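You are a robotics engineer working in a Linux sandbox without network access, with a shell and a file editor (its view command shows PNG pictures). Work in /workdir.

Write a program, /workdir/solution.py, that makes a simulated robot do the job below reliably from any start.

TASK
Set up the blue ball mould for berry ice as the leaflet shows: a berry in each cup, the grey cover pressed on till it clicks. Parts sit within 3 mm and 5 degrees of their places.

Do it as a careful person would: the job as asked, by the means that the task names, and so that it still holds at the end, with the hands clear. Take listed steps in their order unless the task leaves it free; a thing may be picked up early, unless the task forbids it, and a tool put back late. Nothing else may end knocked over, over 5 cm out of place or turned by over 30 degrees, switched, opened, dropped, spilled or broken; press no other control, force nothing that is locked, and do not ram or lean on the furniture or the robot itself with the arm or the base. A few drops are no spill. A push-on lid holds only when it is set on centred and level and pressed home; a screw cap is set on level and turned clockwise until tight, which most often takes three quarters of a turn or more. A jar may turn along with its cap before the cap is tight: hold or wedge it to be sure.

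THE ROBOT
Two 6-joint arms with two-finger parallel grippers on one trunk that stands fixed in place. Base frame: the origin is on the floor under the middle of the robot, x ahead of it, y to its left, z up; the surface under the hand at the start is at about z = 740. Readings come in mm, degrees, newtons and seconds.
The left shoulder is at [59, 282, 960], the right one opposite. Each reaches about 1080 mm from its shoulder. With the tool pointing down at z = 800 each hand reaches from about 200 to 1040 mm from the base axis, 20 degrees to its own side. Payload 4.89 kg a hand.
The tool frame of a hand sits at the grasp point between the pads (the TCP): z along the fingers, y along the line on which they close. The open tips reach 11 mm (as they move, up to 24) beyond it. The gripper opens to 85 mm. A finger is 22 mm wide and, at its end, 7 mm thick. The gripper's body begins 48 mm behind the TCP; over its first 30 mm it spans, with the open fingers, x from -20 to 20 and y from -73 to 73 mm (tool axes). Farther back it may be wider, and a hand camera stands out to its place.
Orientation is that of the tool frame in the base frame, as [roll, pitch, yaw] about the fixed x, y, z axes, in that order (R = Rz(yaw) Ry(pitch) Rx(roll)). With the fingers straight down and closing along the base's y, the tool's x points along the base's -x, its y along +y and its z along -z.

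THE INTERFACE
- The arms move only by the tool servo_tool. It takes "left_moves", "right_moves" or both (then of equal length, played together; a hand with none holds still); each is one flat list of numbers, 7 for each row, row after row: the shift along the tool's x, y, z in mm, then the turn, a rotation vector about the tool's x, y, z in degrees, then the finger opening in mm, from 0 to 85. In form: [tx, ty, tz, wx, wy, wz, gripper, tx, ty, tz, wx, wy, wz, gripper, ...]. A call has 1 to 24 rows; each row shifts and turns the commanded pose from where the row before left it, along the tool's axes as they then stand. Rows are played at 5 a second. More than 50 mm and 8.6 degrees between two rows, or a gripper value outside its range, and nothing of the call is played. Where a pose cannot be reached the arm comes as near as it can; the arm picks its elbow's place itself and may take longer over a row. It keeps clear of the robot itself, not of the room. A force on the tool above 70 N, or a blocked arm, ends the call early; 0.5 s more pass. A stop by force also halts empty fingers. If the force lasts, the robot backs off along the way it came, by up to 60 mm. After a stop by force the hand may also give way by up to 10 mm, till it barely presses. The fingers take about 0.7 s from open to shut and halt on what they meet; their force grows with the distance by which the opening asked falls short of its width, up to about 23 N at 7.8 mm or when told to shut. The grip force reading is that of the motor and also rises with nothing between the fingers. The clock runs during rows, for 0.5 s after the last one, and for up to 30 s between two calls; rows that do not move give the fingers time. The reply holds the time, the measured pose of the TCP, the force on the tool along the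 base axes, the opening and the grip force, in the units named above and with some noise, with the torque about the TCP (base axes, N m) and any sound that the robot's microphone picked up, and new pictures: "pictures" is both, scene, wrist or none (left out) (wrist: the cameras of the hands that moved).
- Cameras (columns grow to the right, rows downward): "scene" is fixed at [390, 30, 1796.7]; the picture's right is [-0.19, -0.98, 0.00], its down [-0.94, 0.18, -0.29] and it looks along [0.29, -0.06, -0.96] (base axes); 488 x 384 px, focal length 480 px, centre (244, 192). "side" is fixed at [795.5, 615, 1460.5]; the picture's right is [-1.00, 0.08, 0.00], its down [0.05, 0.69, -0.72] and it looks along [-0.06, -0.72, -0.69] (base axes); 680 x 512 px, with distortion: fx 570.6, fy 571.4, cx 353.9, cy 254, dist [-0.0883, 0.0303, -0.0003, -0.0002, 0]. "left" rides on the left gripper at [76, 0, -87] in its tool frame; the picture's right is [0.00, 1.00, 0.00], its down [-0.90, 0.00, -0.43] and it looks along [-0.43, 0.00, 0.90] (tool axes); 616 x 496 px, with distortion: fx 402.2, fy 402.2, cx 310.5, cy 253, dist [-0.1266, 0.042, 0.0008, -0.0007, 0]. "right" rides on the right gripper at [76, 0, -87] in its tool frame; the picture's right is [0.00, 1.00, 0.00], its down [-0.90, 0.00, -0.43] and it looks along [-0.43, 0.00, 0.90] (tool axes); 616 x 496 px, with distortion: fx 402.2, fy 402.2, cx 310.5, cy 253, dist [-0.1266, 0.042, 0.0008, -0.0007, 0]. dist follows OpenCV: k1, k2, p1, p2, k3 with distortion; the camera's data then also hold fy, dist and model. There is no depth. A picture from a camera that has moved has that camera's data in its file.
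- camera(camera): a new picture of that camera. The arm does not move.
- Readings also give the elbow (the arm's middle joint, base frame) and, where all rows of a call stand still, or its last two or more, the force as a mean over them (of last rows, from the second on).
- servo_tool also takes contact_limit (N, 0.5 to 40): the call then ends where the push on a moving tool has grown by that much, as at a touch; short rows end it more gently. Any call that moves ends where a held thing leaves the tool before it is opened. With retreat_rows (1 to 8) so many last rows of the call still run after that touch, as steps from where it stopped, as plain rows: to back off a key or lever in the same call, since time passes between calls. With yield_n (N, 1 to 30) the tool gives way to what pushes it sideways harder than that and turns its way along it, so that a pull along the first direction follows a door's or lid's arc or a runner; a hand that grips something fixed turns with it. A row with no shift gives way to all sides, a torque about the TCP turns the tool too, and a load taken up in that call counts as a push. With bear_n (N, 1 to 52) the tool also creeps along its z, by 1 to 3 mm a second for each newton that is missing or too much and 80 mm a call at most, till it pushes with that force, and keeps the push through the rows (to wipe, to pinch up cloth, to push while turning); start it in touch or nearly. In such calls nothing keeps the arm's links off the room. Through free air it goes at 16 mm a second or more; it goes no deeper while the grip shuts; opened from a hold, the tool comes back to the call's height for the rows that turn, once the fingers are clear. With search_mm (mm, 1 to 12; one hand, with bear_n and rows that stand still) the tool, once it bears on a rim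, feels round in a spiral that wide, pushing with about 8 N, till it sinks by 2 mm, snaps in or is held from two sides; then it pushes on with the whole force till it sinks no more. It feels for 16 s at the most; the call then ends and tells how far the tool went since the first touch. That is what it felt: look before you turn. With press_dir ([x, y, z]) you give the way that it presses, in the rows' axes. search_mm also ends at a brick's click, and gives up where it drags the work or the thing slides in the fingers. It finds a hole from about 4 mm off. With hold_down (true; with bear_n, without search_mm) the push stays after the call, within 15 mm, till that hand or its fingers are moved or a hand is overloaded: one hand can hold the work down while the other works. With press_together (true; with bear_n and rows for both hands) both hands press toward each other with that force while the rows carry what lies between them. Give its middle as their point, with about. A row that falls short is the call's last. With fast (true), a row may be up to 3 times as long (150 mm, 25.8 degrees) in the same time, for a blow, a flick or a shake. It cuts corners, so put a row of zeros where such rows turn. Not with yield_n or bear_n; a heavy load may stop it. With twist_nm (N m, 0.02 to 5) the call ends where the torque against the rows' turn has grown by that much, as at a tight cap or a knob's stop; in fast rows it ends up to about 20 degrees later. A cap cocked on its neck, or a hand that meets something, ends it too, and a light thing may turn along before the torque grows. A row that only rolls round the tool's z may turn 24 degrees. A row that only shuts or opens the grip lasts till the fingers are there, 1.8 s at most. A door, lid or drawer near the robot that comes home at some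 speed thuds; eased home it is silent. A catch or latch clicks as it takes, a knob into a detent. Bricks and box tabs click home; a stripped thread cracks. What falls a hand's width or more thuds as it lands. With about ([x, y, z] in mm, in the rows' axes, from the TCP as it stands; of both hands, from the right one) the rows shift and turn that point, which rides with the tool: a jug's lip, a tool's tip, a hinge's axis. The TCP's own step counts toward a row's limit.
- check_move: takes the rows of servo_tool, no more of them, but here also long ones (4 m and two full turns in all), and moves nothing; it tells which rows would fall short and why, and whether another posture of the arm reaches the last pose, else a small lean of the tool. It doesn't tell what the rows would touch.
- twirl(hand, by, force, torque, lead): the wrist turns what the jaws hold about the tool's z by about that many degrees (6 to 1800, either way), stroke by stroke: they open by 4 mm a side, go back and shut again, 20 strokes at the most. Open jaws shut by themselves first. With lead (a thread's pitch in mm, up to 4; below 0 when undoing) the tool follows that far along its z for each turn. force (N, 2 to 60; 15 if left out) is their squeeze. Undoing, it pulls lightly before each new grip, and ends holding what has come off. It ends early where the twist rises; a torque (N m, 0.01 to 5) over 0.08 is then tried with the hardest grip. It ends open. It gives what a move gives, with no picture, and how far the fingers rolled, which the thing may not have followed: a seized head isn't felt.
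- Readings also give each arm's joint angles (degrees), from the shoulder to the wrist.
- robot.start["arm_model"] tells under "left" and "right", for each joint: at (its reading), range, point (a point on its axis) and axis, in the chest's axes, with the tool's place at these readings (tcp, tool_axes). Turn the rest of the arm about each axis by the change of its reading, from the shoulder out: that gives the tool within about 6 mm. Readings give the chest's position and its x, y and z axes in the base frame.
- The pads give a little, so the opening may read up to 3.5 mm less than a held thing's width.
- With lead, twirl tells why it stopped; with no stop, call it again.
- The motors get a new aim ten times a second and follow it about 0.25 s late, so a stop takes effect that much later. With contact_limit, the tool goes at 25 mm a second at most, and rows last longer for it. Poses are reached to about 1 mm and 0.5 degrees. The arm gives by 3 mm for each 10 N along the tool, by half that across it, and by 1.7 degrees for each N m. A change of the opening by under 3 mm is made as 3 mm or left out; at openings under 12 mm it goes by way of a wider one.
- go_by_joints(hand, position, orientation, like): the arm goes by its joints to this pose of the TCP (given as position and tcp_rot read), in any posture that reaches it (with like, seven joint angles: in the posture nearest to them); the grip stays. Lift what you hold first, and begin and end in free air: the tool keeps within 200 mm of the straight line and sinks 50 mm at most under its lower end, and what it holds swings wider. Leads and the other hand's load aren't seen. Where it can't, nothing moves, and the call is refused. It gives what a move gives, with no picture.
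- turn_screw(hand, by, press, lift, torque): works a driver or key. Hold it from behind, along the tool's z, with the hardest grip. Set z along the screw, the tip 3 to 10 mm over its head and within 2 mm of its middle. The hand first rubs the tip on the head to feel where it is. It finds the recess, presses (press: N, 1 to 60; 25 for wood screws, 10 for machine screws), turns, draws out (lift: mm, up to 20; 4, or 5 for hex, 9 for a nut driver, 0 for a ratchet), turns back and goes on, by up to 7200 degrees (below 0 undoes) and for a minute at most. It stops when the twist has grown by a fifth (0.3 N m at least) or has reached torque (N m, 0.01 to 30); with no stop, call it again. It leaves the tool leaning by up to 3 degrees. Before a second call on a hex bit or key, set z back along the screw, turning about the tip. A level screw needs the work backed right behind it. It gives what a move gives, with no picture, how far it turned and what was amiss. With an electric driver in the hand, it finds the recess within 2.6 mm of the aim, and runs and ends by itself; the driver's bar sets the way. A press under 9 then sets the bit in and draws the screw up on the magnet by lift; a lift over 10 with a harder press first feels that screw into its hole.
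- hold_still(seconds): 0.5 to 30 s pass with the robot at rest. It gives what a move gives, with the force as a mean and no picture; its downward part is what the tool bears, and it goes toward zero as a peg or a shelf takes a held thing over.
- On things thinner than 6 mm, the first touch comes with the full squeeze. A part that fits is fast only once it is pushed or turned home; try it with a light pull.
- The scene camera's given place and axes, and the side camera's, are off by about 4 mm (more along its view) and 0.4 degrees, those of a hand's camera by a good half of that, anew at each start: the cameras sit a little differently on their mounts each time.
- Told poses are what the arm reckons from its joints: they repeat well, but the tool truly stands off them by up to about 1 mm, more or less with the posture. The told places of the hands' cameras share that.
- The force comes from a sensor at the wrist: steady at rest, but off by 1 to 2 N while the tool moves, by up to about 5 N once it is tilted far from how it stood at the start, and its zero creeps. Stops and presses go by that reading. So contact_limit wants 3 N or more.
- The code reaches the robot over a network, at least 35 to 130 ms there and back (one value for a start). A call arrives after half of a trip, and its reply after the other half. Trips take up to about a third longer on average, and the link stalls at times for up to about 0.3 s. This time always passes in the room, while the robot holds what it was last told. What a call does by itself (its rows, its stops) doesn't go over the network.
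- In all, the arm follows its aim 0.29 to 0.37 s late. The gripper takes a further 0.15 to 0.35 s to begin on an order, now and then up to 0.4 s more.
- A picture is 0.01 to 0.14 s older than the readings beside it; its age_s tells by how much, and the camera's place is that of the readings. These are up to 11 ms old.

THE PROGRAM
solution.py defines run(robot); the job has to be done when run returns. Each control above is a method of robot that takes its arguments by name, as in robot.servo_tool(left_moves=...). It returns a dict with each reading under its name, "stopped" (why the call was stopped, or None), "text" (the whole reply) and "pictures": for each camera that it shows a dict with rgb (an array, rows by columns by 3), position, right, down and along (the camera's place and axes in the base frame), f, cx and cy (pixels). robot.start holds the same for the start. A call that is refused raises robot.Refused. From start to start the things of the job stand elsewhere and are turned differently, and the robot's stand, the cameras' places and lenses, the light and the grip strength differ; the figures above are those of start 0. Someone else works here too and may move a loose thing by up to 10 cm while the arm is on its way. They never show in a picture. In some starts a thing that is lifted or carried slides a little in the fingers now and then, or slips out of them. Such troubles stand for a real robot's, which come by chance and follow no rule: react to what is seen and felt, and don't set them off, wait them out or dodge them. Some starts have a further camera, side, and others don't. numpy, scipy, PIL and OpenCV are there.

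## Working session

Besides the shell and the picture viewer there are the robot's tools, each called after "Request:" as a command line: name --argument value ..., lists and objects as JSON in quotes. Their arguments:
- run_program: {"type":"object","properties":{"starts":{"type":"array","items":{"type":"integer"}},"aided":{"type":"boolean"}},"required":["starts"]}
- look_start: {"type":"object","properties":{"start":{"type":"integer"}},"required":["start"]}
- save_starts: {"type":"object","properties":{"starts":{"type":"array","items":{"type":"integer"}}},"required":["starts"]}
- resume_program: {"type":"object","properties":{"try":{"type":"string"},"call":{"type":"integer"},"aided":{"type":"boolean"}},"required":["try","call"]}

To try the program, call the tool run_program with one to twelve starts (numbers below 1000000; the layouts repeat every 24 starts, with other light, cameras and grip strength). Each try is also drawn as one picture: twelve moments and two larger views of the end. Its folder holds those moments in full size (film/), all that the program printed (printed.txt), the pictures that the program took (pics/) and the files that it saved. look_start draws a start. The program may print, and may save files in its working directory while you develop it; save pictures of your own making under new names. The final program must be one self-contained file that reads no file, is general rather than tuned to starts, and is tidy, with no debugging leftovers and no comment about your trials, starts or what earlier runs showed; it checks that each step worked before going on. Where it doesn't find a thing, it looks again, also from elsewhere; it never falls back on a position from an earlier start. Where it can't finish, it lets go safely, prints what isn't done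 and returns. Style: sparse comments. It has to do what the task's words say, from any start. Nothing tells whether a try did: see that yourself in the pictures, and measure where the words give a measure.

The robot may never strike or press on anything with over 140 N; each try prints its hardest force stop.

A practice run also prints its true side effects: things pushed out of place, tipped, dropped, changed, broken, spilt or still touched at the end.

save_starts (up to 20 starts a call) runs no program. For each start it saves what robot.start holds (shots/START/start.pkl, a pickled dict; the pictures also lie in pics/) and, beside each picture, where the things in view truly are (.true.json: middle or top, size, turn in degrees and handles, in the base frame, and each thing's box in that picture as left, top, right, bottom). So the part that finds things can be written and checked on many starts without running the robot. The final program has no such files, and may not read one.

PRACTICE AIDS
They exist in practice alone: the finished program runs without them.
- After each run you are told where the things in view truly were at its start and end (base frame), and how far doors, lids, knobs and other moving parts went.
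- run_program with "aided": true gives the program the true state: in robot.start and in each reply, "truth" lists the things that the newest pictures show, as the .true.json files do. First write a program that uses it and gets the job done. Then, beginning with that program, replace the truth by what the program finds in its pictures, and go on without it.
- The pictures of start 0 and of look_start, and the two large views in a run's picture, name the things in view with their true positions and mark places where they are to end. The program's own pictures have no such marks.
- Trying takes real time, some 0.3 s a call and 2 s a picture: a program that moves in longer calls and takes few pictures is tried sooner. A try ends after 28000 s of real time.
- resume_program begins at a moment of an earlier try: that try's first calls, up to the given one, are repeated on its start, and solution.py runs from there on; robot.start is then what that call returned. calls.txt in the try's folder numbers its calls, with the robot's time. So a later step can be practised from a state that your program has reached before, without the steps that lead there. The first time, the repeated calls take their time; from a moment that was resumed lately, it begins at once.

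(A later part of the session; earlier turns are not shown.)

```bash
cd /workdir && ls dev && cat dev/mk.sh && cat dev/head.py && cat dev/base.py
```

```text
base.py
cam.py
const.py
core.py
data.py
debug.py
head.py
job.py
lib0.py
mk.sh
mont.py
mounts.json
sheet.py
sheet2.py
t1.py
t10.py
t11.py
t12.py
t2.py
t3.py
t4.py
t5.py
t6.py
t7.py
t8.py
t9.py
vis.py
vis2.py
vis3.py
x1.py
x2.py
x3.py
x4.py
cd /workdir/dev
cat head.py base.py vis.py vis2.py vis3.py job.py > core.py
if [ "$1" = final ]; then cp core.py ../solution.py; elif [ "$1" = dbg ]; then cat core.py $2 debug.py > ../solution.py; fi
"""Puts a berry into each cup of the ball mould, as its leaflet shows, and clicks the cover on."""
import itertools

import cv2
import numpy as np
from scipy.optimize import least_squares, minimize
from scipy.spatial.transform import Rotation

UP = np.array([0.0, 0.0, 1.0])
TOOL_DOWN = np.diag([-1.0, 1.0, -1.0])
MOUNT_SPREAD = np.array([0.004, 0.004, 0.004, 1.5, 1.5, 4.0])
WIDE_OPEN = 85.0
FAR, NEAR = 220.0, 80.0  # from the TCP to what the hand looks at
TOUCH = 4.0

TABLE = 740.0
BOARD = TABLE + 8
MOULD_TOP = TABLE + 25
WORK_AREA = (480.0, 1110.0)
MIDDLE = np.array([800.0, -150.0, BOARD])
BETWEEN_ARMS = np.array([740.0, 40.0, BOARD])
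SWEEP = [np.array([x, y, BOARD]) for x in (820, 620, 980) for y in (-600, -350, -100, 150, 400)]

MOULD_HALF = (84.5, 59.0)
CUP_RADIUS = 22.0
CUP_DROP = 10.0  # of a berry's middle under the rim
CUPS = np.array([(x, y, 0.0) for y in (26.65, -26.65) for x in (-53.3, 0, 53.3)])

# The leaflet: the order of its steps, and what goes into each cup.
KINDS = ("raspberry", "blackberry", "gooseberry")
RECIPE = KINDS + KINDS[::-1]
BERRY_RADIUS = 11.0
BERRY_OPEN, BERRY_SHUT = 36.0, 12.0

COVER_RINGS = ((22.4, -32.5), (10.5, 0.0), (7.6, -12.0))  # radius and height of dome foot, funnel top, funnel neck
COVER_HEIGHT = 39.0
COVER_SEATED = MOULD_TOP + 36.5
FUNNEL_SPAN = 75.0
COVER_GRIP = 69.0  # it is soft
PRESS_OPENING = 48.0


class Failed(Exception):
    """A step that can't be finished."""


def turn(degrees):
    return Rotation.from_rotvec([0, 0, degrees], degrees=True).as_matrix()


def heading(degrees):
    return turn(degrees)[:, 0]


def wrap(degrees, period=360.0):
    return (degrees + period / 2) % period - period / 2


def at_height(point, z):
    return np.array([point[0], point[1], z], float)


def apart(a, b):
    return float(np.hypot(a[0] - b[0], a[1] - b[1]))


def attitude(yaw, lean=0.0, toward=0.0):
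    """Tool axes: fingers down, camera behind as seen along yaw, the tips leant toward a heading."""
    return Rotation.from_rotvec(lean * heading(toward - 90), degrees=True).as_matrix() @ turn(yaw) @ TOOL_DOWN


def split_attitude(axes):
    """Yaw, and the lean as a level rotation vector, in degrees."""
    normal = np.cross(-UP, axes[:, 2])
    size = np.linalg.norm(normal)
    lean = normal / max(size, 1e-9) * np.degrees(np.arctan2(size, -axes[2, 2]))
    upright = Rotation.from_rotvec(-lean, degrees=True).as_matrix() @ axes
    return np.degrees(np.arctan2(-upright[1, 0], -upright[0, 0])), lean


def tip_reach(opening):
    """How far the fingertips stand beyond the TCP."""
    return 11 + 0.93 * (np.sqrt(57.15 ** 2 - (opening / 2 - 5) ** 2) - 43.1)


class Arm:
    def __init__(self, robot, side):
        self.robot, self.side = robot, side
        self.reply = robot.start
        self.opening = WIDE_OPEN
        self.mount = np.zeros(6)
        model = robot.start["arm_model"][side]
        points, axes = np.array(model["point"]), np.array(model["axis"])
        flat = points - np.outer(points @ axes[1], axes[1])
        wrist = points[6] + axes[6] * ((points[5] - points[6]) @ axes[6])
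        self.root = points[0] + robot.start["chest position"]
        self.span = np.linalg.norm(flat[3] - flat[1]) + np.linalg.norm(flat[4] - flat[3])
        self.link = np.linalg.norm(wrist - points[5])
        self.tool = np.linalg.norm(wrist - model["tcp"])
        self.offset = (wrist - points[0]) @ axes[1]
        self.home = np.array([430.0, np.sign(self.root[1]) * 500, 1000.0])

    def read(self, name):
        return np.array(self.reply[f"{self.side}_{name}"], float)

    @property
    def position(self):
        return self.read("position")

    @property
    def axes(self):
        return Rotation.from_euler("xyz", self.read("tcp_rot"), degrees=True).as_matrix()

    @property
    def width(self):
        return float(self.read("grip_width"))

    def outward(self, point):
        d = point[:2] - self.root[:2]
        return np.degrees(np.arctan2(d[1], d[0]) - np.arcsin(self.offset / np.linalg.norm(d)))

    def reaches(self, position, axes):
        wrist = position - self.tool * axes[:, 2]
        across = heading(self.outward(wrist) + 90)
        forward = np.cross(axes[:, 2], across)
        arm = wrist - self.link * forward / np.linalg.norm(forward) - self.root - self.offset * across
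        return np.linalg.norm(arm) < self.span - 9

    def rows(self, waypoints, step):
        """Rows from the present pose through (position, axes) waypoints; yaw never goes round the back."""
        position, axes, rows = self.position, self.axes, []
        for goal, goal_axes in waypoints:
            (yaw0, lean0), (yaw1, lean1) = split_attitude(axes), split_attitude(goal_axes)
            swing = np.hypot(yaw1 - yaw0, np.linalg.norm(lean1 - lean0))
            count = max(1, int(np.ceil(max(np.linalg.norm(goal - position) / step, swing / 7.5))))
            shift = (goal - position) / count
            for part in np.arange(1, count + 1) / count:
                lean = Rotation.from_rotvec(lean0 + part * (lean1 - lean0), degrees=True).as_matrix()
                after = lean @ turn(yaw0 + part * (yaw1 - yaw0)) @ TOOL_DOWN
                spin = Rotation.from_matrix(axes.T @ after).as_rotvec(degrees=True)
                rows.append([*(axes.T @ shift), *spin, self.opening])
                axes = after
            position = goal
        return rows

    def still(self, count):
        return [[0.0] * 6 + [self.opening]] * count

    def play(self, rows, **options):
        """Returns why the arm stopped early, if it did."""
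        for first in range(0, len(rows), 24):
            moves = [float(value) for row in rows[first:first + 24] for value in row]
            self.reply = self.robot.servo_tool(**{f"{self.side}_moves": moves}, **options)
            if self.reply["stopped"]:
                return self.reply["stopped"]
        return None

    def go(self, position, axes=None, via=(), within=3.0):
        axes = self.axes if axes is None else axes
        stopped = self.play(self.rows([*via, (position, axes)], 40))
        for _ in range(2):
            if not stopped and np.linalg.norm(self.position - position) > within:
                stopped = self.play(self.rows([(position, axes)], 40))
        return stopped

    def feel(self, position):
        """Goes gently until it touches something, and returns the way that is left."""
        self.play(self.rows([(position, self.axes)], 4), contact_limit=TOUCH)
        return np.linalg.norm(position - self.position)

    def back_off(self, distance):
        return self.go(self.position - distance * self.axes[:, 2], within=10)

    def set_opening(self, opening):
        self.opening = opening
        self.play(self.still(1))
        self.play(self.still(1))

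    def holds_berry(self):
        return self.opening == BERRY_SHUT and 15 < self.width < 30

    def park(self):
        if np.linalg.norm(self.position - self.home) > 10:
            self.back_off(np.clip(880 - self.position[2], 0, 100))
            self.go(self.home, attitude(0))

    def lean_for(self, point, yaw, toward, backs):
        """The least lean with which the fingers can point at a point from these distances."""
        for lean in range(0, 52, 3):
            axes = attitude(yaw, lean, toward)
            if all(self.reaches(point - back * axes[:, 2], axes) for back in backs):
                return lean
        return np.inf

    def look(self):
        self.play(self.still(1), pictures="wrist")
        return View(self.reply["pictures"][self.side], self.mount, (self.position, self.axes, self.width))

    def look_at(self, point, back, swing=0.0):
        outward = self.outward(point)
        lean = self.lean_for(point, outward + swing, outward, [back])
        if lean == np.inf:
            return None
        axes = attitude(outward + swing, lean, outward)
        if self.position[2] < 815:
            self.back_off(830 - self.position[2])
        if not self.holds_berry():
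            self.opening = WIDE_OPEN
        self.go(point - back * axes[:, 2], axes, within=10)
        return self.look()
```

```bash
cd /workdir && cat dev/job.py
```

```text
def finger_points(margin):
    """Points on the fingers' ends, open and on a berry, in the tool frame."""
    points = []
    for opening in (BERRY_OPEN, 2 * BERRY_RADIUS):
        for x, side in itertools.product(np.linspace(-1, 1, 5) * (11 + margin), (1, -1)):
            points += [(x, side * (opening / 2 + out), tip_reach(opening) - back)
                       for out, back in ((1, 0), (4, 0), (7 + margin, 0), (1, 10), (11 + margin, 10))]
    return np.array(points)


def plan_grasp(arm, view, heights, berry, goal, shunned):
    """The pose whose fingers best keep off everything round the berry, and with whose lean the goal is reached."""
    heights = heights.copy()
    own = view.project(berry + 13.5 * circle(24) @ view.axes).astype(np.int32)
    cv2.fillConvexPoly(heights, own, berry[2] - BERRY_RADIUS)
    heights[view.free == 0] = berry[2] - BERRY_RADIUS
    fingers = np.array([finger_points(margin) for margin in (0, 2.5, 5)])
    outward, best = arm.outward(berry), (np.inf, None)
    for swing, slant in itertools.product(range(-90, 91, 10), (0, 0.5, 1)):
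        yaw, toward = outward + swing, outward + slant * swing
        lean = max(arm.lean_for(berry, yaw, toward, (15, 70)),
                   arm.lean_for(goal, arm.outward(goal) + yaw - toward, arm.outward(goal), (15, 70)))
        if lean > 36:
            continue
        axes = attitude(yaw, lean, toward)
        for shift, depth in itertools.product((0, -2.5, 2.5, -5, 5), (5, 3)):
            position = berry + shift * axes[:, 0] - (tip_reach(2 * BERRY_RADIUS) - depth) * axes[:, 2]
            points = position + fingers @ axes.T
            sunk = np.clip(view.sample(points, heights)[0] + 3 - points[..., 2], 0, 3).mean(axis=1)
            cost = (sunk @ (100, 20, 5) + abs(swing) / 90 + lean / 20 + lean * abs(swing - slant * swing) / 1000
                    + 0.03 * shift ** 2 + 0.4 * (5 - depth) + sum(3 * (abs(wrap(yaw - old, 180)) < 25) for old in shunned))
            if cost < best[0]:
                best = (cost, (position, axes, toward))
    return best[1]


def carried(position, axes, start, end):
    """The tool's pose that takes what it holds from one pose to another."""
    return end.at(start.local(position)), end.axes @ start.axes.T @ axes


def funnel_grip(pose, lean, opening, depth):
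    """The tool's pose with its fingertips at the middle funnels, so deep under their tops."""
    axes = pose.axes @ attitude(0, lean)
    return pose.middle - (tip_reach(opening) - depth + 11 * np.tan(np.radians(lean))) * axes[:, 2], axes


class Job:
    def __init__(self, robot):
        self.robot = robot
        self.left, self.right = Arm(robot, "left"), Arm(robot, "right")
        self.mould = None
        self.cover = None
        self.loose = {kind: [] for kind in KINDS}
        self.contents = [None] * len(CUPS)

    def survey(self):
        self.left.park()
        self.right.park()
        view = View(self.robot.camera(camera="scene")["pictures"]["scene"])
        self.loose = {kind: self.loose_berries(view, kind, MIDDLE, 600) for kind in KINDS}
        return view

    def look_at(self, arm, point, back, swing=0.0):
        (self.left if arm is self.right else self.right).park()
        return arm.look_at(point, back, swing)

    def leads(self, known, spot):
        """Where to look for a thing: where it last was, where the scene camera shows it, then all over the table."""
        yield from known
        yield from spot(self.survey())
        yield from SWEEP

    def find_mould(self):
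        """Returns a view from over the mould's middle."""
        def spot(view):
            rough = spot_mould(view, MIDDLE, 600)
            return [rough.middle] if rough else []

        height_play = 0.2 if self.right.mount.any() else 20
        for lead in self.leads([self.mould.middle] if self.mould else [], spot):
            for _ in range(3):
                view = self.look_at(self.right, lead, 160)
                pose = view and see_mould(view, self.mould or Pose(lead, 0), height_play)
                if not pose:
                    break
                self.mould = pose
                if apart(pose.middle, lead) < 30:
                    return view
                lead = pose.middle
        raise Failed("the mould wasn't found")

    def calibrate(self):
        """Learns how the right camera sits from how the mould seems to move as the hand turns."""
        for _ in range(3):
            views = [self.find_mould()]
            views += [self.look_at(self.right, self.mould.middle, 100, swing) for swing in (-70, 70, 0)]
            poses = [view and see_mould(view, self.mould, 20) for view in views]
            if all(poses):
                marks = [view.slide(fit_mould(view, pose, 20).at(CUPS), MOULD_TOP) for view, pose in zip(views, poses)]
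                mount, miss = solve_mount(views, marks, CUPS, MOULD_TOP)
                if miss < 1.2:
                    self.right.mount = mount
                    return
        raise Failed("the views of the mould don't agree")

    def inspect(self):
        view = self.find_mould()
        self.contents = cup_contents(view, self.mould)
        for swing in (60, -60):
            if None in self.contents:
                view = self.look_at(self.right, self.mould.middle, 130, swing)
                pose = view and see_mould(view, self.mould)
                if pose:
                    self.mould = pose
                    self.contents = [old or new for old, new in zip(self.contents, cup_contents(view, pose))]

    def cup_of(self, view, sight):
        distances = cup_distances(self.mould, view.slide(sight, MOULD_TOP - CUP_DROP))
        return distances.argmin() if distances.min() < 15 else None

    def loose_berries(self, view, kind, near, half):
        """Leaves out the berries that are in their own cups."""
        sights = spot_berries(view, kind, near, half)
        cups = [self.cup_of(view, sight) if self.mould else None for sight in sights]
        return [sight for sight, cup in zip(sights, cups) if cup is None or RECIPE[cup] != kind]

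    def arm_for(self, point):
        left, right = (arm.lean_for(point, arm.outward(point), arm.outward(point), (15, 70))
                       for arm in (self.left, self.right))
        return self.right if right <= max(left, 12) else self.left

    def find_berry(self, kind):
        for lead in self.leads(self.loose[kind], lambda view: self.loose[kind]):
            view = self.look_at(self.arm_for(lead), lead, FAR)
            sights = self.loose_berries(view, kind, lead, 280) if view else []
            self.loose[kind] = [point for point in self.loose[kind] if point is not lead]
            if sights:
                return sights[0], wood_warmth(view)
        raise Failed(f"no loose {kind} was found")

    def pick(self, arm, kind, point, warmth, goal, shunned):
        """Returns the heading of the hand's lean if it has lifted the berry."""
        for _ in range(3):
            view = self.look_at(arm, point, NEAR)
            sights = self.loose_berries(view, kind, point, 130) if view else []
            if not sights:
                return None
            moved, point = apart(sights[0], point), sights[0]
            if moved < 25:
                break
        heights = relief(view, warmth)
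        ground = ground_under(view, heights, point)
        berry, opening = view.slide(point, ground + BERRY_RADIUS), BERRY_OPEN
        grasp = plan_grasp(arm, view, heights, berry, goal, shunned)
        if grasp is None:
            raise Failed(f"a {kind} lies out of reach")
        position, axes, toward = grasp
        if ground == MOULD_TOP:
            self.find_mould()
            cup = self.cup_of(view, point)
            if cup is not None and RECIPE[cup] == kind:
                return None
            if cup is not None:
                position, opening = position + view.slide(point, MOULD_TOP - CUP_DROP) - berry, 26.0
        shunned.append(split_attitude(axes)[0])
        arm.opening = opening
        arm.go(position - 35 * axes[:, 2], axes, via=[(position - 60 * axes[:, 2], axes)], within=1.0)
        short = arm.feel(position)
        if short < 12:
            if short > 2:
                arm.back_off(1.5)
            arm.set_opening(BERRY_SHUT)
        arm.go(at_height(arm.position - 25 * axes[:, 2], MOULD_TOP + 45), within=10)
        return toward if arm.holds_berry() else None

    def carry(self, arm, point, axes):
        """Takes the held berry to over a point, low, so that a fall does little."""
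        position = at_height(point, MOULD_TOP + 28) - (tip_reach(arm.width) - 5) * axes[:, 2]
        arm.go(position, axes, within=1.0)
        return arm.holds_berry()

    def set_down(self, arm, point):
        arm.feel(point - (tip_reach(arm.width) - 5) * arm.axes[:, 2])
        arm.set_opening(max(arm.width + 6, 26))
        arm.go(arm.position + 30 * UP - 15 * arm.axes[:, 2], within=10)

    def fetch(self, kind, cup):
        """Gets a berry into the right hand, by way of the left if it lies too far off."""
        shunned = []
        for _ in range(10):
            point, warmth = self.find_berry(kind)
            arm, goal = self.arm_for(point), self.mould.at(CUPS[cup])
            if arm is self.left:
                goal = free_spot(self.look_at(arm, BETWEEN_ARMS, FAR), BETWEEN_ARMS)
                if goal is None:
                    raise Failed(f"there is no room to pass a {kind} on")
            toward = self.pick(arm, kind, point, warmth, goal, shunned)
            if toward is not None:
                axes = turn(arm.outward(goal) - toward) @ arm.axes
                if arm is self.right:
                    return axes
                shunned = []
                if self.carry(arm, goal, axes):
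                    self.set_down(arm, goal + (BERRY_RADIUS - 3) * UP)
                point = arm.position + 50 * arm.axes[:, 2]
            self.loose[kind].insert(0, at_height(point, BOARD))
        raise Failed(f"a {kind} couldn't be picked up")

    def put_in_cup(self, cup, axes):
        arm = self.right
        for _ in range(4):
            before = self.mould
            if not self.carry(arm, before.at(CUPS[cup]), axes):
                break
            self.mould = see_mould(arm.look(), before)
            if self.mould is None:
                self.mould = before
                self.find_mould()
            elif self.mould.differs(before) < 6 and self.carry(arm, self.mould.at(CUPS[cup]), axes):
                self.set_down(arm, self.mould.at(CUPS[cup]) + (3 + 11 * np.linalg.norm(axes[:2, 2])) * UP)
                return
        if arm.holds_berry():
            raise Failed("the mould doesn't stay in place")
        self.loose[RECIPE[cup]].insert(0, at_height(arm.position, BOARD))

    def fill(self):
        for _ in range(20):
            self.inspect()
            if tuple(self.contents) == RECIPE:
                return
            empty = [cup for kind in KINDS for cup, found in enumerate(self.contents)
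                     if RECIPE[cup] == kind and found == "empty"]
            strays = [cup for cup, found in enumerate(self.contents) if found in KINDS and found != RECIPE[cup]]
            for cup in strays:
                self.loose[self.contents[cup]].insert(0, self.mould.at(CUPS[cup]))
            wanted = [cup for cup in empty if RECIPE[cup] in [self.contents[stray] for stray in strays]] or empty
            if not wanted:
                break
            self.put_in_cup(wanted[0], self.fetch(RECIPE[wanted[0]], wanted[0]))
        raise Failed("the cups don't hold what the leaflet shows")

    def see_cover(self, view, near):
        for z, avoid in ((BOARD + COVER_HEIGHT - 3, self.mould), (COVER_SEATED, None)):
            rough = spot_cover(view, at_height(near, z), 220, avoid)
            pose = rough and fit_cover(view, rough)
            if pose:
                return pose
        return None

    def find_cover(self):
        def spot(view):
            rough = spot_cover(view, at_height(MIDDLE, BOARD + COVER_HEIGHT), 600, self.mould)
            return ([rough.middle] if rough else []) + [self.mould.middle]

        for lead in self.leads([self.cover.middle] if self.cover else [], spot):
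            for back in (170, 100, 100):
                view = self.look_at(self.right, at_height(lead, COVER_SEATED), back)
                pose = view and self.see_cover(view, lead)
                if not pose:
                    break
                self.cover = pose
                if back == 100 and apart(pose.middle, lead) < 20:
                    return
                lead = pose.middle
        raise Failed("the cover wasn't found")

    def facing(self, pose, z):
        """The pose at a height, or its half turn, whichever has the camera on the robot's side."""
        outward = self.right.outward(pose.middle)
        return Pose(at_height(pose.middle, z), outward + wrap(pose.yaw - outward, 180), pose.tilt)

    def cover_lean(self, poses, opening):
        for lean in range(0, 31, 3):
            grips = [funnel_grip(pose, lean, opening, 0) for pose in poses]
            if all(self.right.reaches(position + 30 * UP, axes) for position, axes in grips):
                return lean
        raise Failed("the cover or the mould is out of reach")

    def put_cover_on(self):
        arm = self.right
        cover, seat = self.facing(self.cover, self.cover.middle[2]), self.facing(self.mould, COVER_SEATED)
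        lean = self.cover_lean((cover, seat), FUNNEL_SPAN)
        position, axes = funnel_grip(cover, lean, FUNNEL_SPAN, 9)
        arm.go(position - 35 * axes[:, 2], axes, via=[(position - 70 * axes[:, 2], axes)], within=1.0)
        seen = fit_cover(arm.look(), cover)
        if not seen or seen.differs(cover) > 5:
            return
        cover = seen if np.linalg.norm(seen.tilt) > 3 else Pose(seen.middle, seen.yaw)
        position, axes = funnel_grip(cover, lean, FUNNEL_SPAN, 9)
        arm.go(position - 20 * axes[:, 2], axes, within=0.6)
        if arm.feel(position) < 3:
            arm.set_opening(COVER_GRIP)
            self.carry_cover(cover, seat)
            arm.set_opening(WIDE_OPEN)
        arm.back_off(50)

    def carry_cover(self, cover, seat):
        arm = self.right
        grip = (arm.position, arm.axes)
        over = Pose(seat.middle + 22 * UP, seat.yaw)
        lifted = Pose(at_height(cover.middle, over.middle[2]), cover.yaw)
        halfway = (lifted.middle + over.middle) / 2
        halfway = Pose([min(halfway[0], 800), *halfway[1:]], (lifted.yaw + over.yaw) / 2)
        stopped = arm.go(*carried(*grip, cover, over), via=[carried(*grip, cover, pose) for pose in (lifted, halfway)])
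        self.cover = Pose(arm.position, cover.yaw)
        if stopped:
            return
        view = arm.look()
        held = fit_cover(view, over, min(arm.width / FUNNEL_SPAN, 1))
        if not held:
            return
        position, axes = carried(arm.position, arm.axes, held, seat)
        arm.go(position + 10 * UP, axes, within=0.5)
        arm.feel(position - 2 * UP)

    def cover_is_seated(self):
        return (self.cover.differs(self.mould) < 4 and np.linalg.norm(self.cover.tilt) < 3
                and abs(self.cover.middle[2] - COVER_SEATED) < 5)

    def press_cover(self):
        """Presses on the two middle funnels, harder by steps, and tells whether the cover clicked."""
        arm = self.right
        seat = self.facing(Pose(self.cover.middle, self.cover.yaw), COVER_SEATED)
        position, axes = funnel_grip(seat, self.cover_lean([seat], PRESS_OPENING), PRESS_OPENING, 0)
        arm.opening = PRESS_OPENING
        arm.go(position + 12 * UP, axes, via=[(position + 45 * UP, axes)], within=0.6)
        arm.feel(position - 5 * UP)
        clicked = False
        while not clicked and arm.read("ft_force")[2] < 55 and arm.position[2] > position[2] - 9:
            stopped = arm.play([[*(arm.axes.T @ (-2.5 * UP)), 0, 0, 0, arm.opening]])
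            clicked = "snap" in str(arm.reply.get("heard"))
            if stopped:
                break
        arm.go(position + 50 * UP, within=10)
        return clicked

    def close(self):
        for _ in range(10):
            self.find_cover()
            if not self.cover_is_seated():
                self.put_cover_on()
            elif self.press_cover():
                return
        raise Failed("the cover hasn't clicked on")

    def let_go(self):
        for arm in (self.left, self.right):
            if arm.holds_berry() or arm.opening == COVER_GRIP:
                arm.feel(at_height(arm.position, TABLE + 26))
                arm.set_opening(min(arm.width + 12, WIDE_OPEN))
            arm.park()


def run(robot):
    job = Job(robot)
    undone = ["the berries", "the cover"]
    try:
        job.calibrate()
        job.fill()
        undone.pop(0)
        job.close()
        print("Done: a berry is in each cup and the cover has clicked on.")
    except (Failed, robot.Refused) as error:
        print(f"Not done: {' and '.join(undone)}, because {error}.")
    job.let_go()
```

```bash
cd /workdir && cat dev/vis.py dev/vis2.py dev/vis3.py
```

```text
class View:
    """A picture with its camera; mount corrects a hand camera's told axes (radians) and place (mm)."""

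    def __init__(self, picture, mount=np.zeros(6), hand=None):
        self.picture = picture
        left, _, right = np.linalg.svd([picture["right"], picture["down"], picture["along"]])
        self.axes = Rotation.from_rotvec(mount[:3]).as_matrix() @ left @ right
        self.place = picture["position"] + mount[3:] @ self.axes
        self.lens = np.array([[picture["f"], 0, picture["cx"]],
                              [0, picture.get("fy", picture["f"]), picture["cy"]], [0, 0, 1]], float)
        self.dist = np.array(picture.get("dist", np.zeros(5)), float)
        self.rgb = np.asarray(picture["rgb"], np.float32)
        self.white = np.percentile(self.rgb[::8, ::8].max(-1), 85)
        self.free = np.ones(self.rgb.shape[:2], np.uint8)
        if hand is not None:
            self.hide_fingers(*hand)

    def hide_fingers(self, position, axes, width):
        tip, inner = tip_reach(width), width / 2
        pad = [(12, inner - 2, tip + 1), (12, inner + 9, tip + 1), (12, inner - 2, tip - 42), (12, inner + 19, tip - 25)]
        link = [(16, inner, tip - 38), (16, inner + 23, tip - 33), (16, inner / 2, -60), (16, inner + 42, -48)]
        for part in (pad, link):
            for side in (1, -1):
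                corners = np.array([(sign * x, side * y, z) for x, y, z in part for sign in (1, -1)])
                pixels = self.project(position + corners @ axes.T)
                cv2.fillConvexPoly(self.free, cv2.convexHull(pixels.astype(np.int32)), 0)

    def project(self, points):
        q = (points - self.place) @ self.axes.T
        x, y = np.moveaxis(q[..., :2] / np.maximum(q[..., 2:], 1e-3), -1, 0)
        k1, k2, p1, p2, k3 = self.dist
        r = np.minimum(x * x + y * y, 2.0)
        gain = 1 + r * (k1 + r * (k2 + r * k3))
        bent = np.stack([x * gain + 2 * p1 * x * y + p2 * (r + 2 * x * x),
                         y * gain + p1 * (r + 2 * y * y) + 2 * p2 * x * y], -1)
        return np.clip(bent * np.diag(self.lens)[:2] + self.lens[:2, 2], -5000, 5000)

    def slide(self, point, z):
        """The point on the same line of sight at another height."""
        return self.place + (point - self.place) * (z - self.place[2]) / (point[..., 2:] - self.place[2])

    def sample(self, points, image=None):
        """Values of the picture at a 2-D array of points, and which of the points it shows."""
        pixels = self.project(points).astype(np.float32)
        values = cv2.remap(self.rgb if image is None else image, pixels, None, cv2.INTER_LINEAR,
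                           borderMode=cv2.BORDER_REPLICATE)
        return values, cv2.remap(self.free, pixels, None, cv2.INTER_NEAREST) > 0


class Plan:
    """A view redrawn on a level square grid."""

    def __init__(self, view, centre, half, cell):
        self.cell = cell
        steps = np.arange(-half, half + cell / 2, cell)
        self.points = centre + np.stack([*np.meshgrid(steps, steps), np.zeros((len(steps),) * 2)], -1)
        self.rgb, self.seen = view.sample(self.points)
        self.seen &= (self.points[..., 0] > WORK_AREA[0]) & (self.points[..., 0] < WORK_AREA[1])

    def around(self, half):
        steps = np.arange(-int(half / self.cell), int(half / self.cell) + 1) * self.cell
        return np.meshgrid(steps, steps)


def correlate(image, kernel):
    return cv2.filter2D(image.astype(np.float32), -1, kernel.astype(np.float32), borderType=cv2.BORDER_CONSTANT)


def tints(rgb):
    """Redness and blueness as log ratios to green."""
    logs = np.log(np.maximum(rgb, 0) + 6)
    return logs[..., 0] - logs[..., 1], logs[..., 2] - logs[..., 1]


def is_blue(rgb):
    red, blue = tints(rgb)
    return (blue - red > 0.55) & (blue > 0.1)


def circle(count):
    angles = np.arange(count) * 2 * np.pi / count
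    return np.stack([np.cos(angles), np.sin(angles), 0 * angles], -1)


class Pose:
    """The middle of the cups' rims or of the funnels' tops, the long side's heading, and a level rotation vector."""

    def __init__(self, middle, yaw, tilt=(0.0, 0.0)):
        self.middle, self.yaw, self.tilt = np.array(middle, float), yaw, np.array(tilt, float)
        self.axes = Rotation.from_rotvec([*tilt, 0], degrees=True).as_matrix() @ turn(yaw)

    def at(self, local):
        return self.middle + np.asarray(local, float) @ self.axes.T

    def local(self, points):
        return (points - self.middle) @ self.axes

    def covers(self, points, size=1.0):
        local = self.local(points)
        return outline_size(local[..., 0], local[..., 1]) < size

    def differs(self, other):
        """The largest shift of a cup between the two poses, the half turn aside."""
        turned = np.radians(abs(wrap(self.yaw - other.yaw, 180)))
        return apart(self.middle, other.middle) + turned * np.linalg.norm(CUPS[0])


def outline_size(x, y):
    """1 on the outline of the mould's top, less inside."""
    return ((np.abs(x) / MOULD_HALF[0]) ** 5 + (np.abs(y) / MOULD_HALF[1]) ** 5) ** 0.2


def cup_distances(mould, points):
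    return np.linalg.norm((mould.local(points)[..., None, :] - CUPS)[..., :2], axis=-1)


def spot_mould(view, near, half):
    plan = Plan(view, at_height(near, MOULD_TOP), half, 2.5)
    blue = is_blue(plan.rgb) & plan.seen
    if blue.sum() * plan.cell ** 2 < 4000:
        return None
    top = blue & (plan.rgb[..., 2] > 0.68 * np.percentile(plan.rgb[..., 2][blue], 80))
    x, y = plan.around(110)
    best = (0.0, None)
    for yaw in range(0, 180, 4):
        local = np.stack([x, y, 0 * x], -1) @ turn(yaw)
        size = outline_size(local[..., 0], local[..., 1])
        cups = cup_distances(Pose((0, 0, 0), 0), local).min(-1) < CUP_RADIUS
        face, border = (size < 1) & ~cups, (size > 1) & (size < 1.2)
        score = (correlate(top, face / face.sum() - cups / cups.sum() - border / border.sum() / 2)
                 + correlate(blue, cups / cups.sum() - border / border.sum()) / 2)
        peak = np.unravel_index(score.argmax(), score.shape)
        if score[peak] > best[0]:
            best = (score[peak], Pose(plan.points[peak], yaw))
    return best[1] if best[0] > 0.45 else None


def rim_points(view, pose, play):
    """Where the cups' dark insides end, near their expected rims, and the cup of each such point."""
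    radii = CUP_RADIUS + np.arange(-play - 1, play + 1.01, 0.25)
    rays = np.tile(circle(36), (len(CUPS), 1))
    cup = np.repeat(np.arange(len(CUPS)), 36)
    rgb, seen = view.sample(pose.at(CUPS[cup, None] + rays[:, None] * radii[:, None]))
    level = cv2.GaussianBlur(rgb[..., 2], (9, 1), 1.5)
    rise = (level[:, 8:] - level[:, :-8]) * is_blue(rgb)[:, 8:]
    rows, peak = np.arange(len(rise)), rise.argmax(1)
    good = seen.all(1) & (rise[rows, peak] > 0.12 * level[rows, peak + 8] + 3)
    near_peak = np.abs(np.arange(rise.shape[1]) - peak[:, None]) < 6
    weight = np.maximum(rise - 0.6 * rise[rows, peak, None], 0) * near_peak
    radius = (weight * radii[4:-4]).sum(1) / (weight.sum(1) + 1e-9)
    return pose.at(CUPS[cup] + rays * radius[:, None])[good], cup[good]


def fit_mould(view, pose, height_play=0.2):
    """The pose that fits the cups' rims near a guess, or None where too little of them agrees."""
    for play in (6, 3, 2):
        points, cup = rim_points(view, pose, play)
        if len(points) < 40:
            return None

        def misses(p):
            rims = np.linalg.norm(view.slide(points, p[2]) - Pose(p[:3], p[3]).at(CUPS[cup]), axis=1) - CUP_RADIUS
            return np.append(rims, 0.2 * (p[2] - MOULD_TOP) / height_play)

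        fit = least_squares(misses, [*pose.middle, pose.yaw], loss="soft_l1", f_scale=play / 8)
        pose = Pose(fit.x[:3], fit.x[3])
    agrees = np.abs(fit.fun[:-1]) < 1.0
    cups_seen = (np.bincount(cup[agrees], minlength=len(CUPS)) >= 14).sum()
    fits = agrees.mean() > 0.7 and cups_seen >= 2 and abs(pose.middle[2] - MOULD_TOP) < 14
    return pose if fits and outline_match(view, pose) > 0.8 else None


def outline_match(view, pose):
    """The blue share of the mould's face less that of the table round it."""
    plan = Plan(view, pose.middle, 150, 2.5)
    face = pose.covers(plan.points, 0.95) & (cup_distances(pose, plan.points).min(-1) > CUP_RADIUS + 2)
    body = pose.covers(plan.points, 1.05) | pose.covers(view.slide(plan.points, TABLE), 1.05)
    face, border = face & plan.seen, pose.covers(plan.points, 1.6) & ~body & plan.seen
    blue = is_blue(plan.rgb)
    return (blue & face).sum() / (face.sum() + 1) - (blue & border).sum() / (border.sum() + 1)


def see_mould(view, guess, height_play=0.2):
    """The mould where it is thought to be, or else anywhere in the view, turned as nearly as can be like the guess."""
    pose = fit_mould(view, guess, height_play)
    if pose is None:
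        rough = spot_mould(view, guess.middle, 280)
        pose = rough and fit_mould(view, rough, height_play)
    return pose and Pose(view.slide(pose.middle, MOULD_TOP), guess.yaw + wrap(pose.yaw - guess.yaw, 180))


def solve_mount(views, marks, shape, z):
    """The camera's mount error, and the largest miss, from where several views put the marks of one level shape."""
    pixels = np.array([view.project(mark) for view, mark in zip(views, marks)])
    middle, side = marks[0].mean(axis=0), marks[0][-1] - marks[0][0]
    yaw = np.degrees(np.arctan2(side[1], side[0]) - np.arctan2(*(shape[-1] - shape[0])[1::-1]))
    scales = np.array([np.linalg.norm(middle - view.place) / view.lens[0, 0] for view in views])

    def misses(p):
        points = Pose([p[6], p[7], z], yaw + p[8]).at(shape)
        seen = np.array([View(view.picture, p[:6]).project(points) for view in views])
        return np.append((seen - pixels) * scales[:, None, None], [*(0.3 * p[:6] / MOUNT_SPREAD), 0.01 * p[8]])

    fit = least_squares(misses, [0, 0, 0, 0, 0, 0, *middle[:2], 0], x_scale="jac")
    return fit.x[:6], np.abs(fit.fun[:-7]).max()


def berry_colours(view, rgb):
    red, blue = tints(rgb)
    return {"raspberry": (red > 0.6) & (rgb[..., 0] > 0.17 * view.white) & (blue > -0.15),
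            "blackberry": (rgb.max(-1) < 0.3 * view.white) & (red > -0.08) & (red < 0.65) & (blue > -0.08),
            "gooseberry": (blue < -0.4 - np.maximum(4 * red, 0)) & (rgb[..., 1] > 0.2 * view.white)}


def spot_berries(view, kind, near, half):
    """Points on the lines of sight of round patches of this berry's colour and size."""
    plan = Plan(view, at_height(near, BOARD + 7), half, max(0.7, half / 400))
    rgb = cv2.GaussianBlur(plan.rgb, None, 1 / plan.cell)
    mask = berry_colours(view, rgb)[kind] & plan.seen
    distance = np.hypot(*plan.around(20))
    core, halo = distance < 8.5, (distance > 15) & (distance < 20)
    score = correlate(mask, core / core.sum() - 1.5 * halo / halo.sum())
    found = []
    while score.max() > 0.55:
        middle = peak = plan.points[np.unravel_index(score.argmax(), score.shape)]
        for _ in range(3):
            patch = mask & (np.linalg.norm(plan.points - middle, axis=-1) < 14)
            middle = plan.points[patch].mean(axis=0)
        score[np.linalg.norm(plan.points - peak, axis=-1) < 18] = 0
        red, blue = tints(np.median(rgb[patch], axis=0))
        if kind != "blackberry" or (blue > 0.1 and red + blue > 0.18):  # purple, unlike black print
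            found.append(middle)
    return sorted(found, key=lambda point: apart(point, near))


def cup_contents(view, mould):
    """For each cup the kind of berry in it, "empty", or None where that can't be seen."""
    disc = np.concatenate([circle(16) * radius for radius in (2.5, 5, 7)])
    rgb, seen = view.sample(mould.at(CUPS[:, None] + disc - CUP_DROP * UP), cv2.GaussianBlur(view.rgb, None, 1.5))
    colours = {"empty": is_blue(rgb) & (tints(rgb)[0] < -0.1), **berry_colours(view, rgb)}
    shares = np.array([(mask & seen).sum(1) / np.maximum(seen.sum(1), 1) for mask in colours.values()])
    return [list(colours)[share.argmax()] if share.max() > 0.4 and shown > 0.4 else None
            for share, shown in zip(shares.T, seen.mean(1))]


def wood_warmth(view):
    """How much more red than blue the table looks in a wide view."""
    red, blue = tints(view.rgb)
    plain = (view.free > 0) & (red > -0.05) & (red < 0.5) & (blue > -0.6) & (view.rgb.max(-1) > 0.4 * view.white)
    return np.percentile((red - blue)[plain], 80) if plain.any() else 0.4


def relief(view, warmth):
    """For each pixel, how high a thing of its colour stands."""
    rgb = cv2.GaussianBlur(view.rgb, None, 1.5)
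    red, blue = tints(rgb)
    berry = np.any(list(berry_colours(view, rgb).values()), axis=0)
    berry = cv2.morphologyEx(berry.astype(np.uint8), cv2.MORPH_OPEN, np.ones((7, 7))) > 0
    return np.select([berry, is_blue(rgb), red - blue < min(0.45 * warmth, warmth - 0.17)],
                     [BOARD + 2 * BERRY_RADIUS, MOULD_TOP, BOARD], TABLE).astype(np.float32)


def ground_under(view, heights, sight):
    def share(level):
        foot = at_height(view.slide(sight, level + BERRY_RADIUS), level)
        levels, seen = view.sample(foot + circle(48) * np.arange(8, 19, 2.0)[:, None, None], heights)
        return (levels[seen] == level).sum() / max((levels[seen] <= MOULD_TOP).sum(), 1)

    return MOULD_TOP if share(MOULD_TOP) > 0.7 else BOARD if share(BOARD) > 0.55 else TABLE


def free_spot(view, near):
    """A clear level place near a point, on a board if there is one."""
    plan = Plan(view, near, 200, 2.0)
    levels, _ = view.sample(plan.points, relief(view, wood_warmth(view)))
    best = (np.inf, None)
    for level, cost in ((BOARD, 0), (TABLE, 200)):
        clear = np.pad((levels == level) & plan.seen, 1).astype(np.uint8)
        room = cv2.distanceTransform(clear, cv2.DIST_L2, 5)[1:-1, 1:-1] * plan.cell
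        costs = np.where(room > 38, cost + np.linalg.norm(plan.points - near, axis=-1) - room, np.inf)
        if costs.min() < best[0]:
            best = (costs.min(), at_height(plan.points.reshape(-1, 3)[costs.argmin()], level))
    return best[1]


def spot_cover(view, near, half, avoid=None):
    """The clear cover shows only by its edges: looks for its rings, six times over."""
    cell = max(1.0, half / 260)
    domes = 0
    for radius, height in COVER_RINGS[:2]:
        plan = Plan(view, near + height * UP, half, cell)
        grey = cv2.GaussianBlur(np.log(plan.rgb.sum(-1) + 20), None, 0.6)
        slope = (np.gradient(grey, axis=1) + 1j * np.gradient(grey, axis=0)) / cell
        grain = slope ** 2 / (np.abs(slope) ** 2 + 0.03 ** 2) * plan.seen
        x, y = plan.around(radius + 5)
        ring = np.exp(-0.5 * ((np.hypot(x, y) - radius) / 1.5) ** 2)
        ring = ring / ring.sum() * np.exp(2j * np.arctan2(y, x))
        domes = domes + np.clip(correlate(grain.real, ring.real) + correlate(grain.imag, ring.imag), 0, 0.5) / 2
    if avoid is not None:
        domes[avoid.covers(view.slide(plan.points, MOULD_TOP))] = 0
    best = (0.0, None)
    for yaw in range(0, 180, 2):
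        shifts = np.round(CUPS @ turn(yaw).T / cell).astype(int)
        score = sum(np.roll(domes, (-dy, -dx), axis=(0, 1)) for dx, dy, _ in shifts) / len(CUPS)
        peak = np.unravel_index(score.argmax(), score.shape)
        if score[peak] > best[0]:
            best = (score[peak], Pose(plan.points[peak], yaw))
    return best[1] if best[0] > 0.1 else None


def ring_scores(view, pose, squash):
    """For each ring of each dome, how well the picture's edges run along it, and how much of it is seen."""
    radius, height = np.array(COVER_RINGS).T[:, :, None, None, None]
    rays = circle(48)[:, None]
    radii = radius + np.arange(-1.5, 1.6, 0.5)[:, None]
    points = pose.at((CUPS[:, None, None, None] + rays * radii + height * UP) * [1, squash, 1])
    rgb, seen = view.sample(points.reshape(-1, points.shape[-2], 3))
    grey, seen = np.log(rgb.sum(-1) + 20).reshape(points.shape[:-1]), seen.reshape(points.shape[:-1])
    across = np.gradient(grey, 0.5, axis=-1)
    along = (np.roll(grey, 1, axis=-2) - np.roll(grey, -1, axis=-2)) / (radii[..., 0] * 4 * np.pi / 48)
    weight = seen * np.hanning(9)[1:-1] / (48 * 4)
    return ((across ** 2 - along ** 2) / (across ** 2 + along ** 2 + 0.05 ** 2) * weight).sum((-2, -1)), weight.sum((-2, -1))


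def fit_cover(view, pose, squash=1.0):
    """The pose that fits the cover's rings near a guess, or None where they don't show there."""
    def moved(p):
        middle = view.slide(pose.middle + at_height(p, 0), pose.middle[2] + 3 * p[2])
        return Pose(middle, pose.yaw + p[3], pose.tilt + 2 * p[4:])

    def misfit(p):
        return 0.004 * np.linalg.norm(p[4:]) - ring_scores(view, moved(p), squash)[0].mean()

    def refine(p):
        simplex = p + np.vstack([np.zeros(6), 1.5 * np.eye(6)])
        return minimize(misfit, p, method="Nelder-Mead", options={"initial_simplex": simplex, "xatol": 0.05})

    first = min((refine(np.array([0, 0, rise, 0, 0, 0])) for rise in (-2, 0, 2)), key=lambda fit: fit.fun)
    best = moved(refine(first.x).x)
    scores, seen = ring_scores(view, best, squash)
    return best if seen.mean() > 0.5 and (scores.sum(0) / seen.sum(0))[:2].min() > 0.3 else None
```

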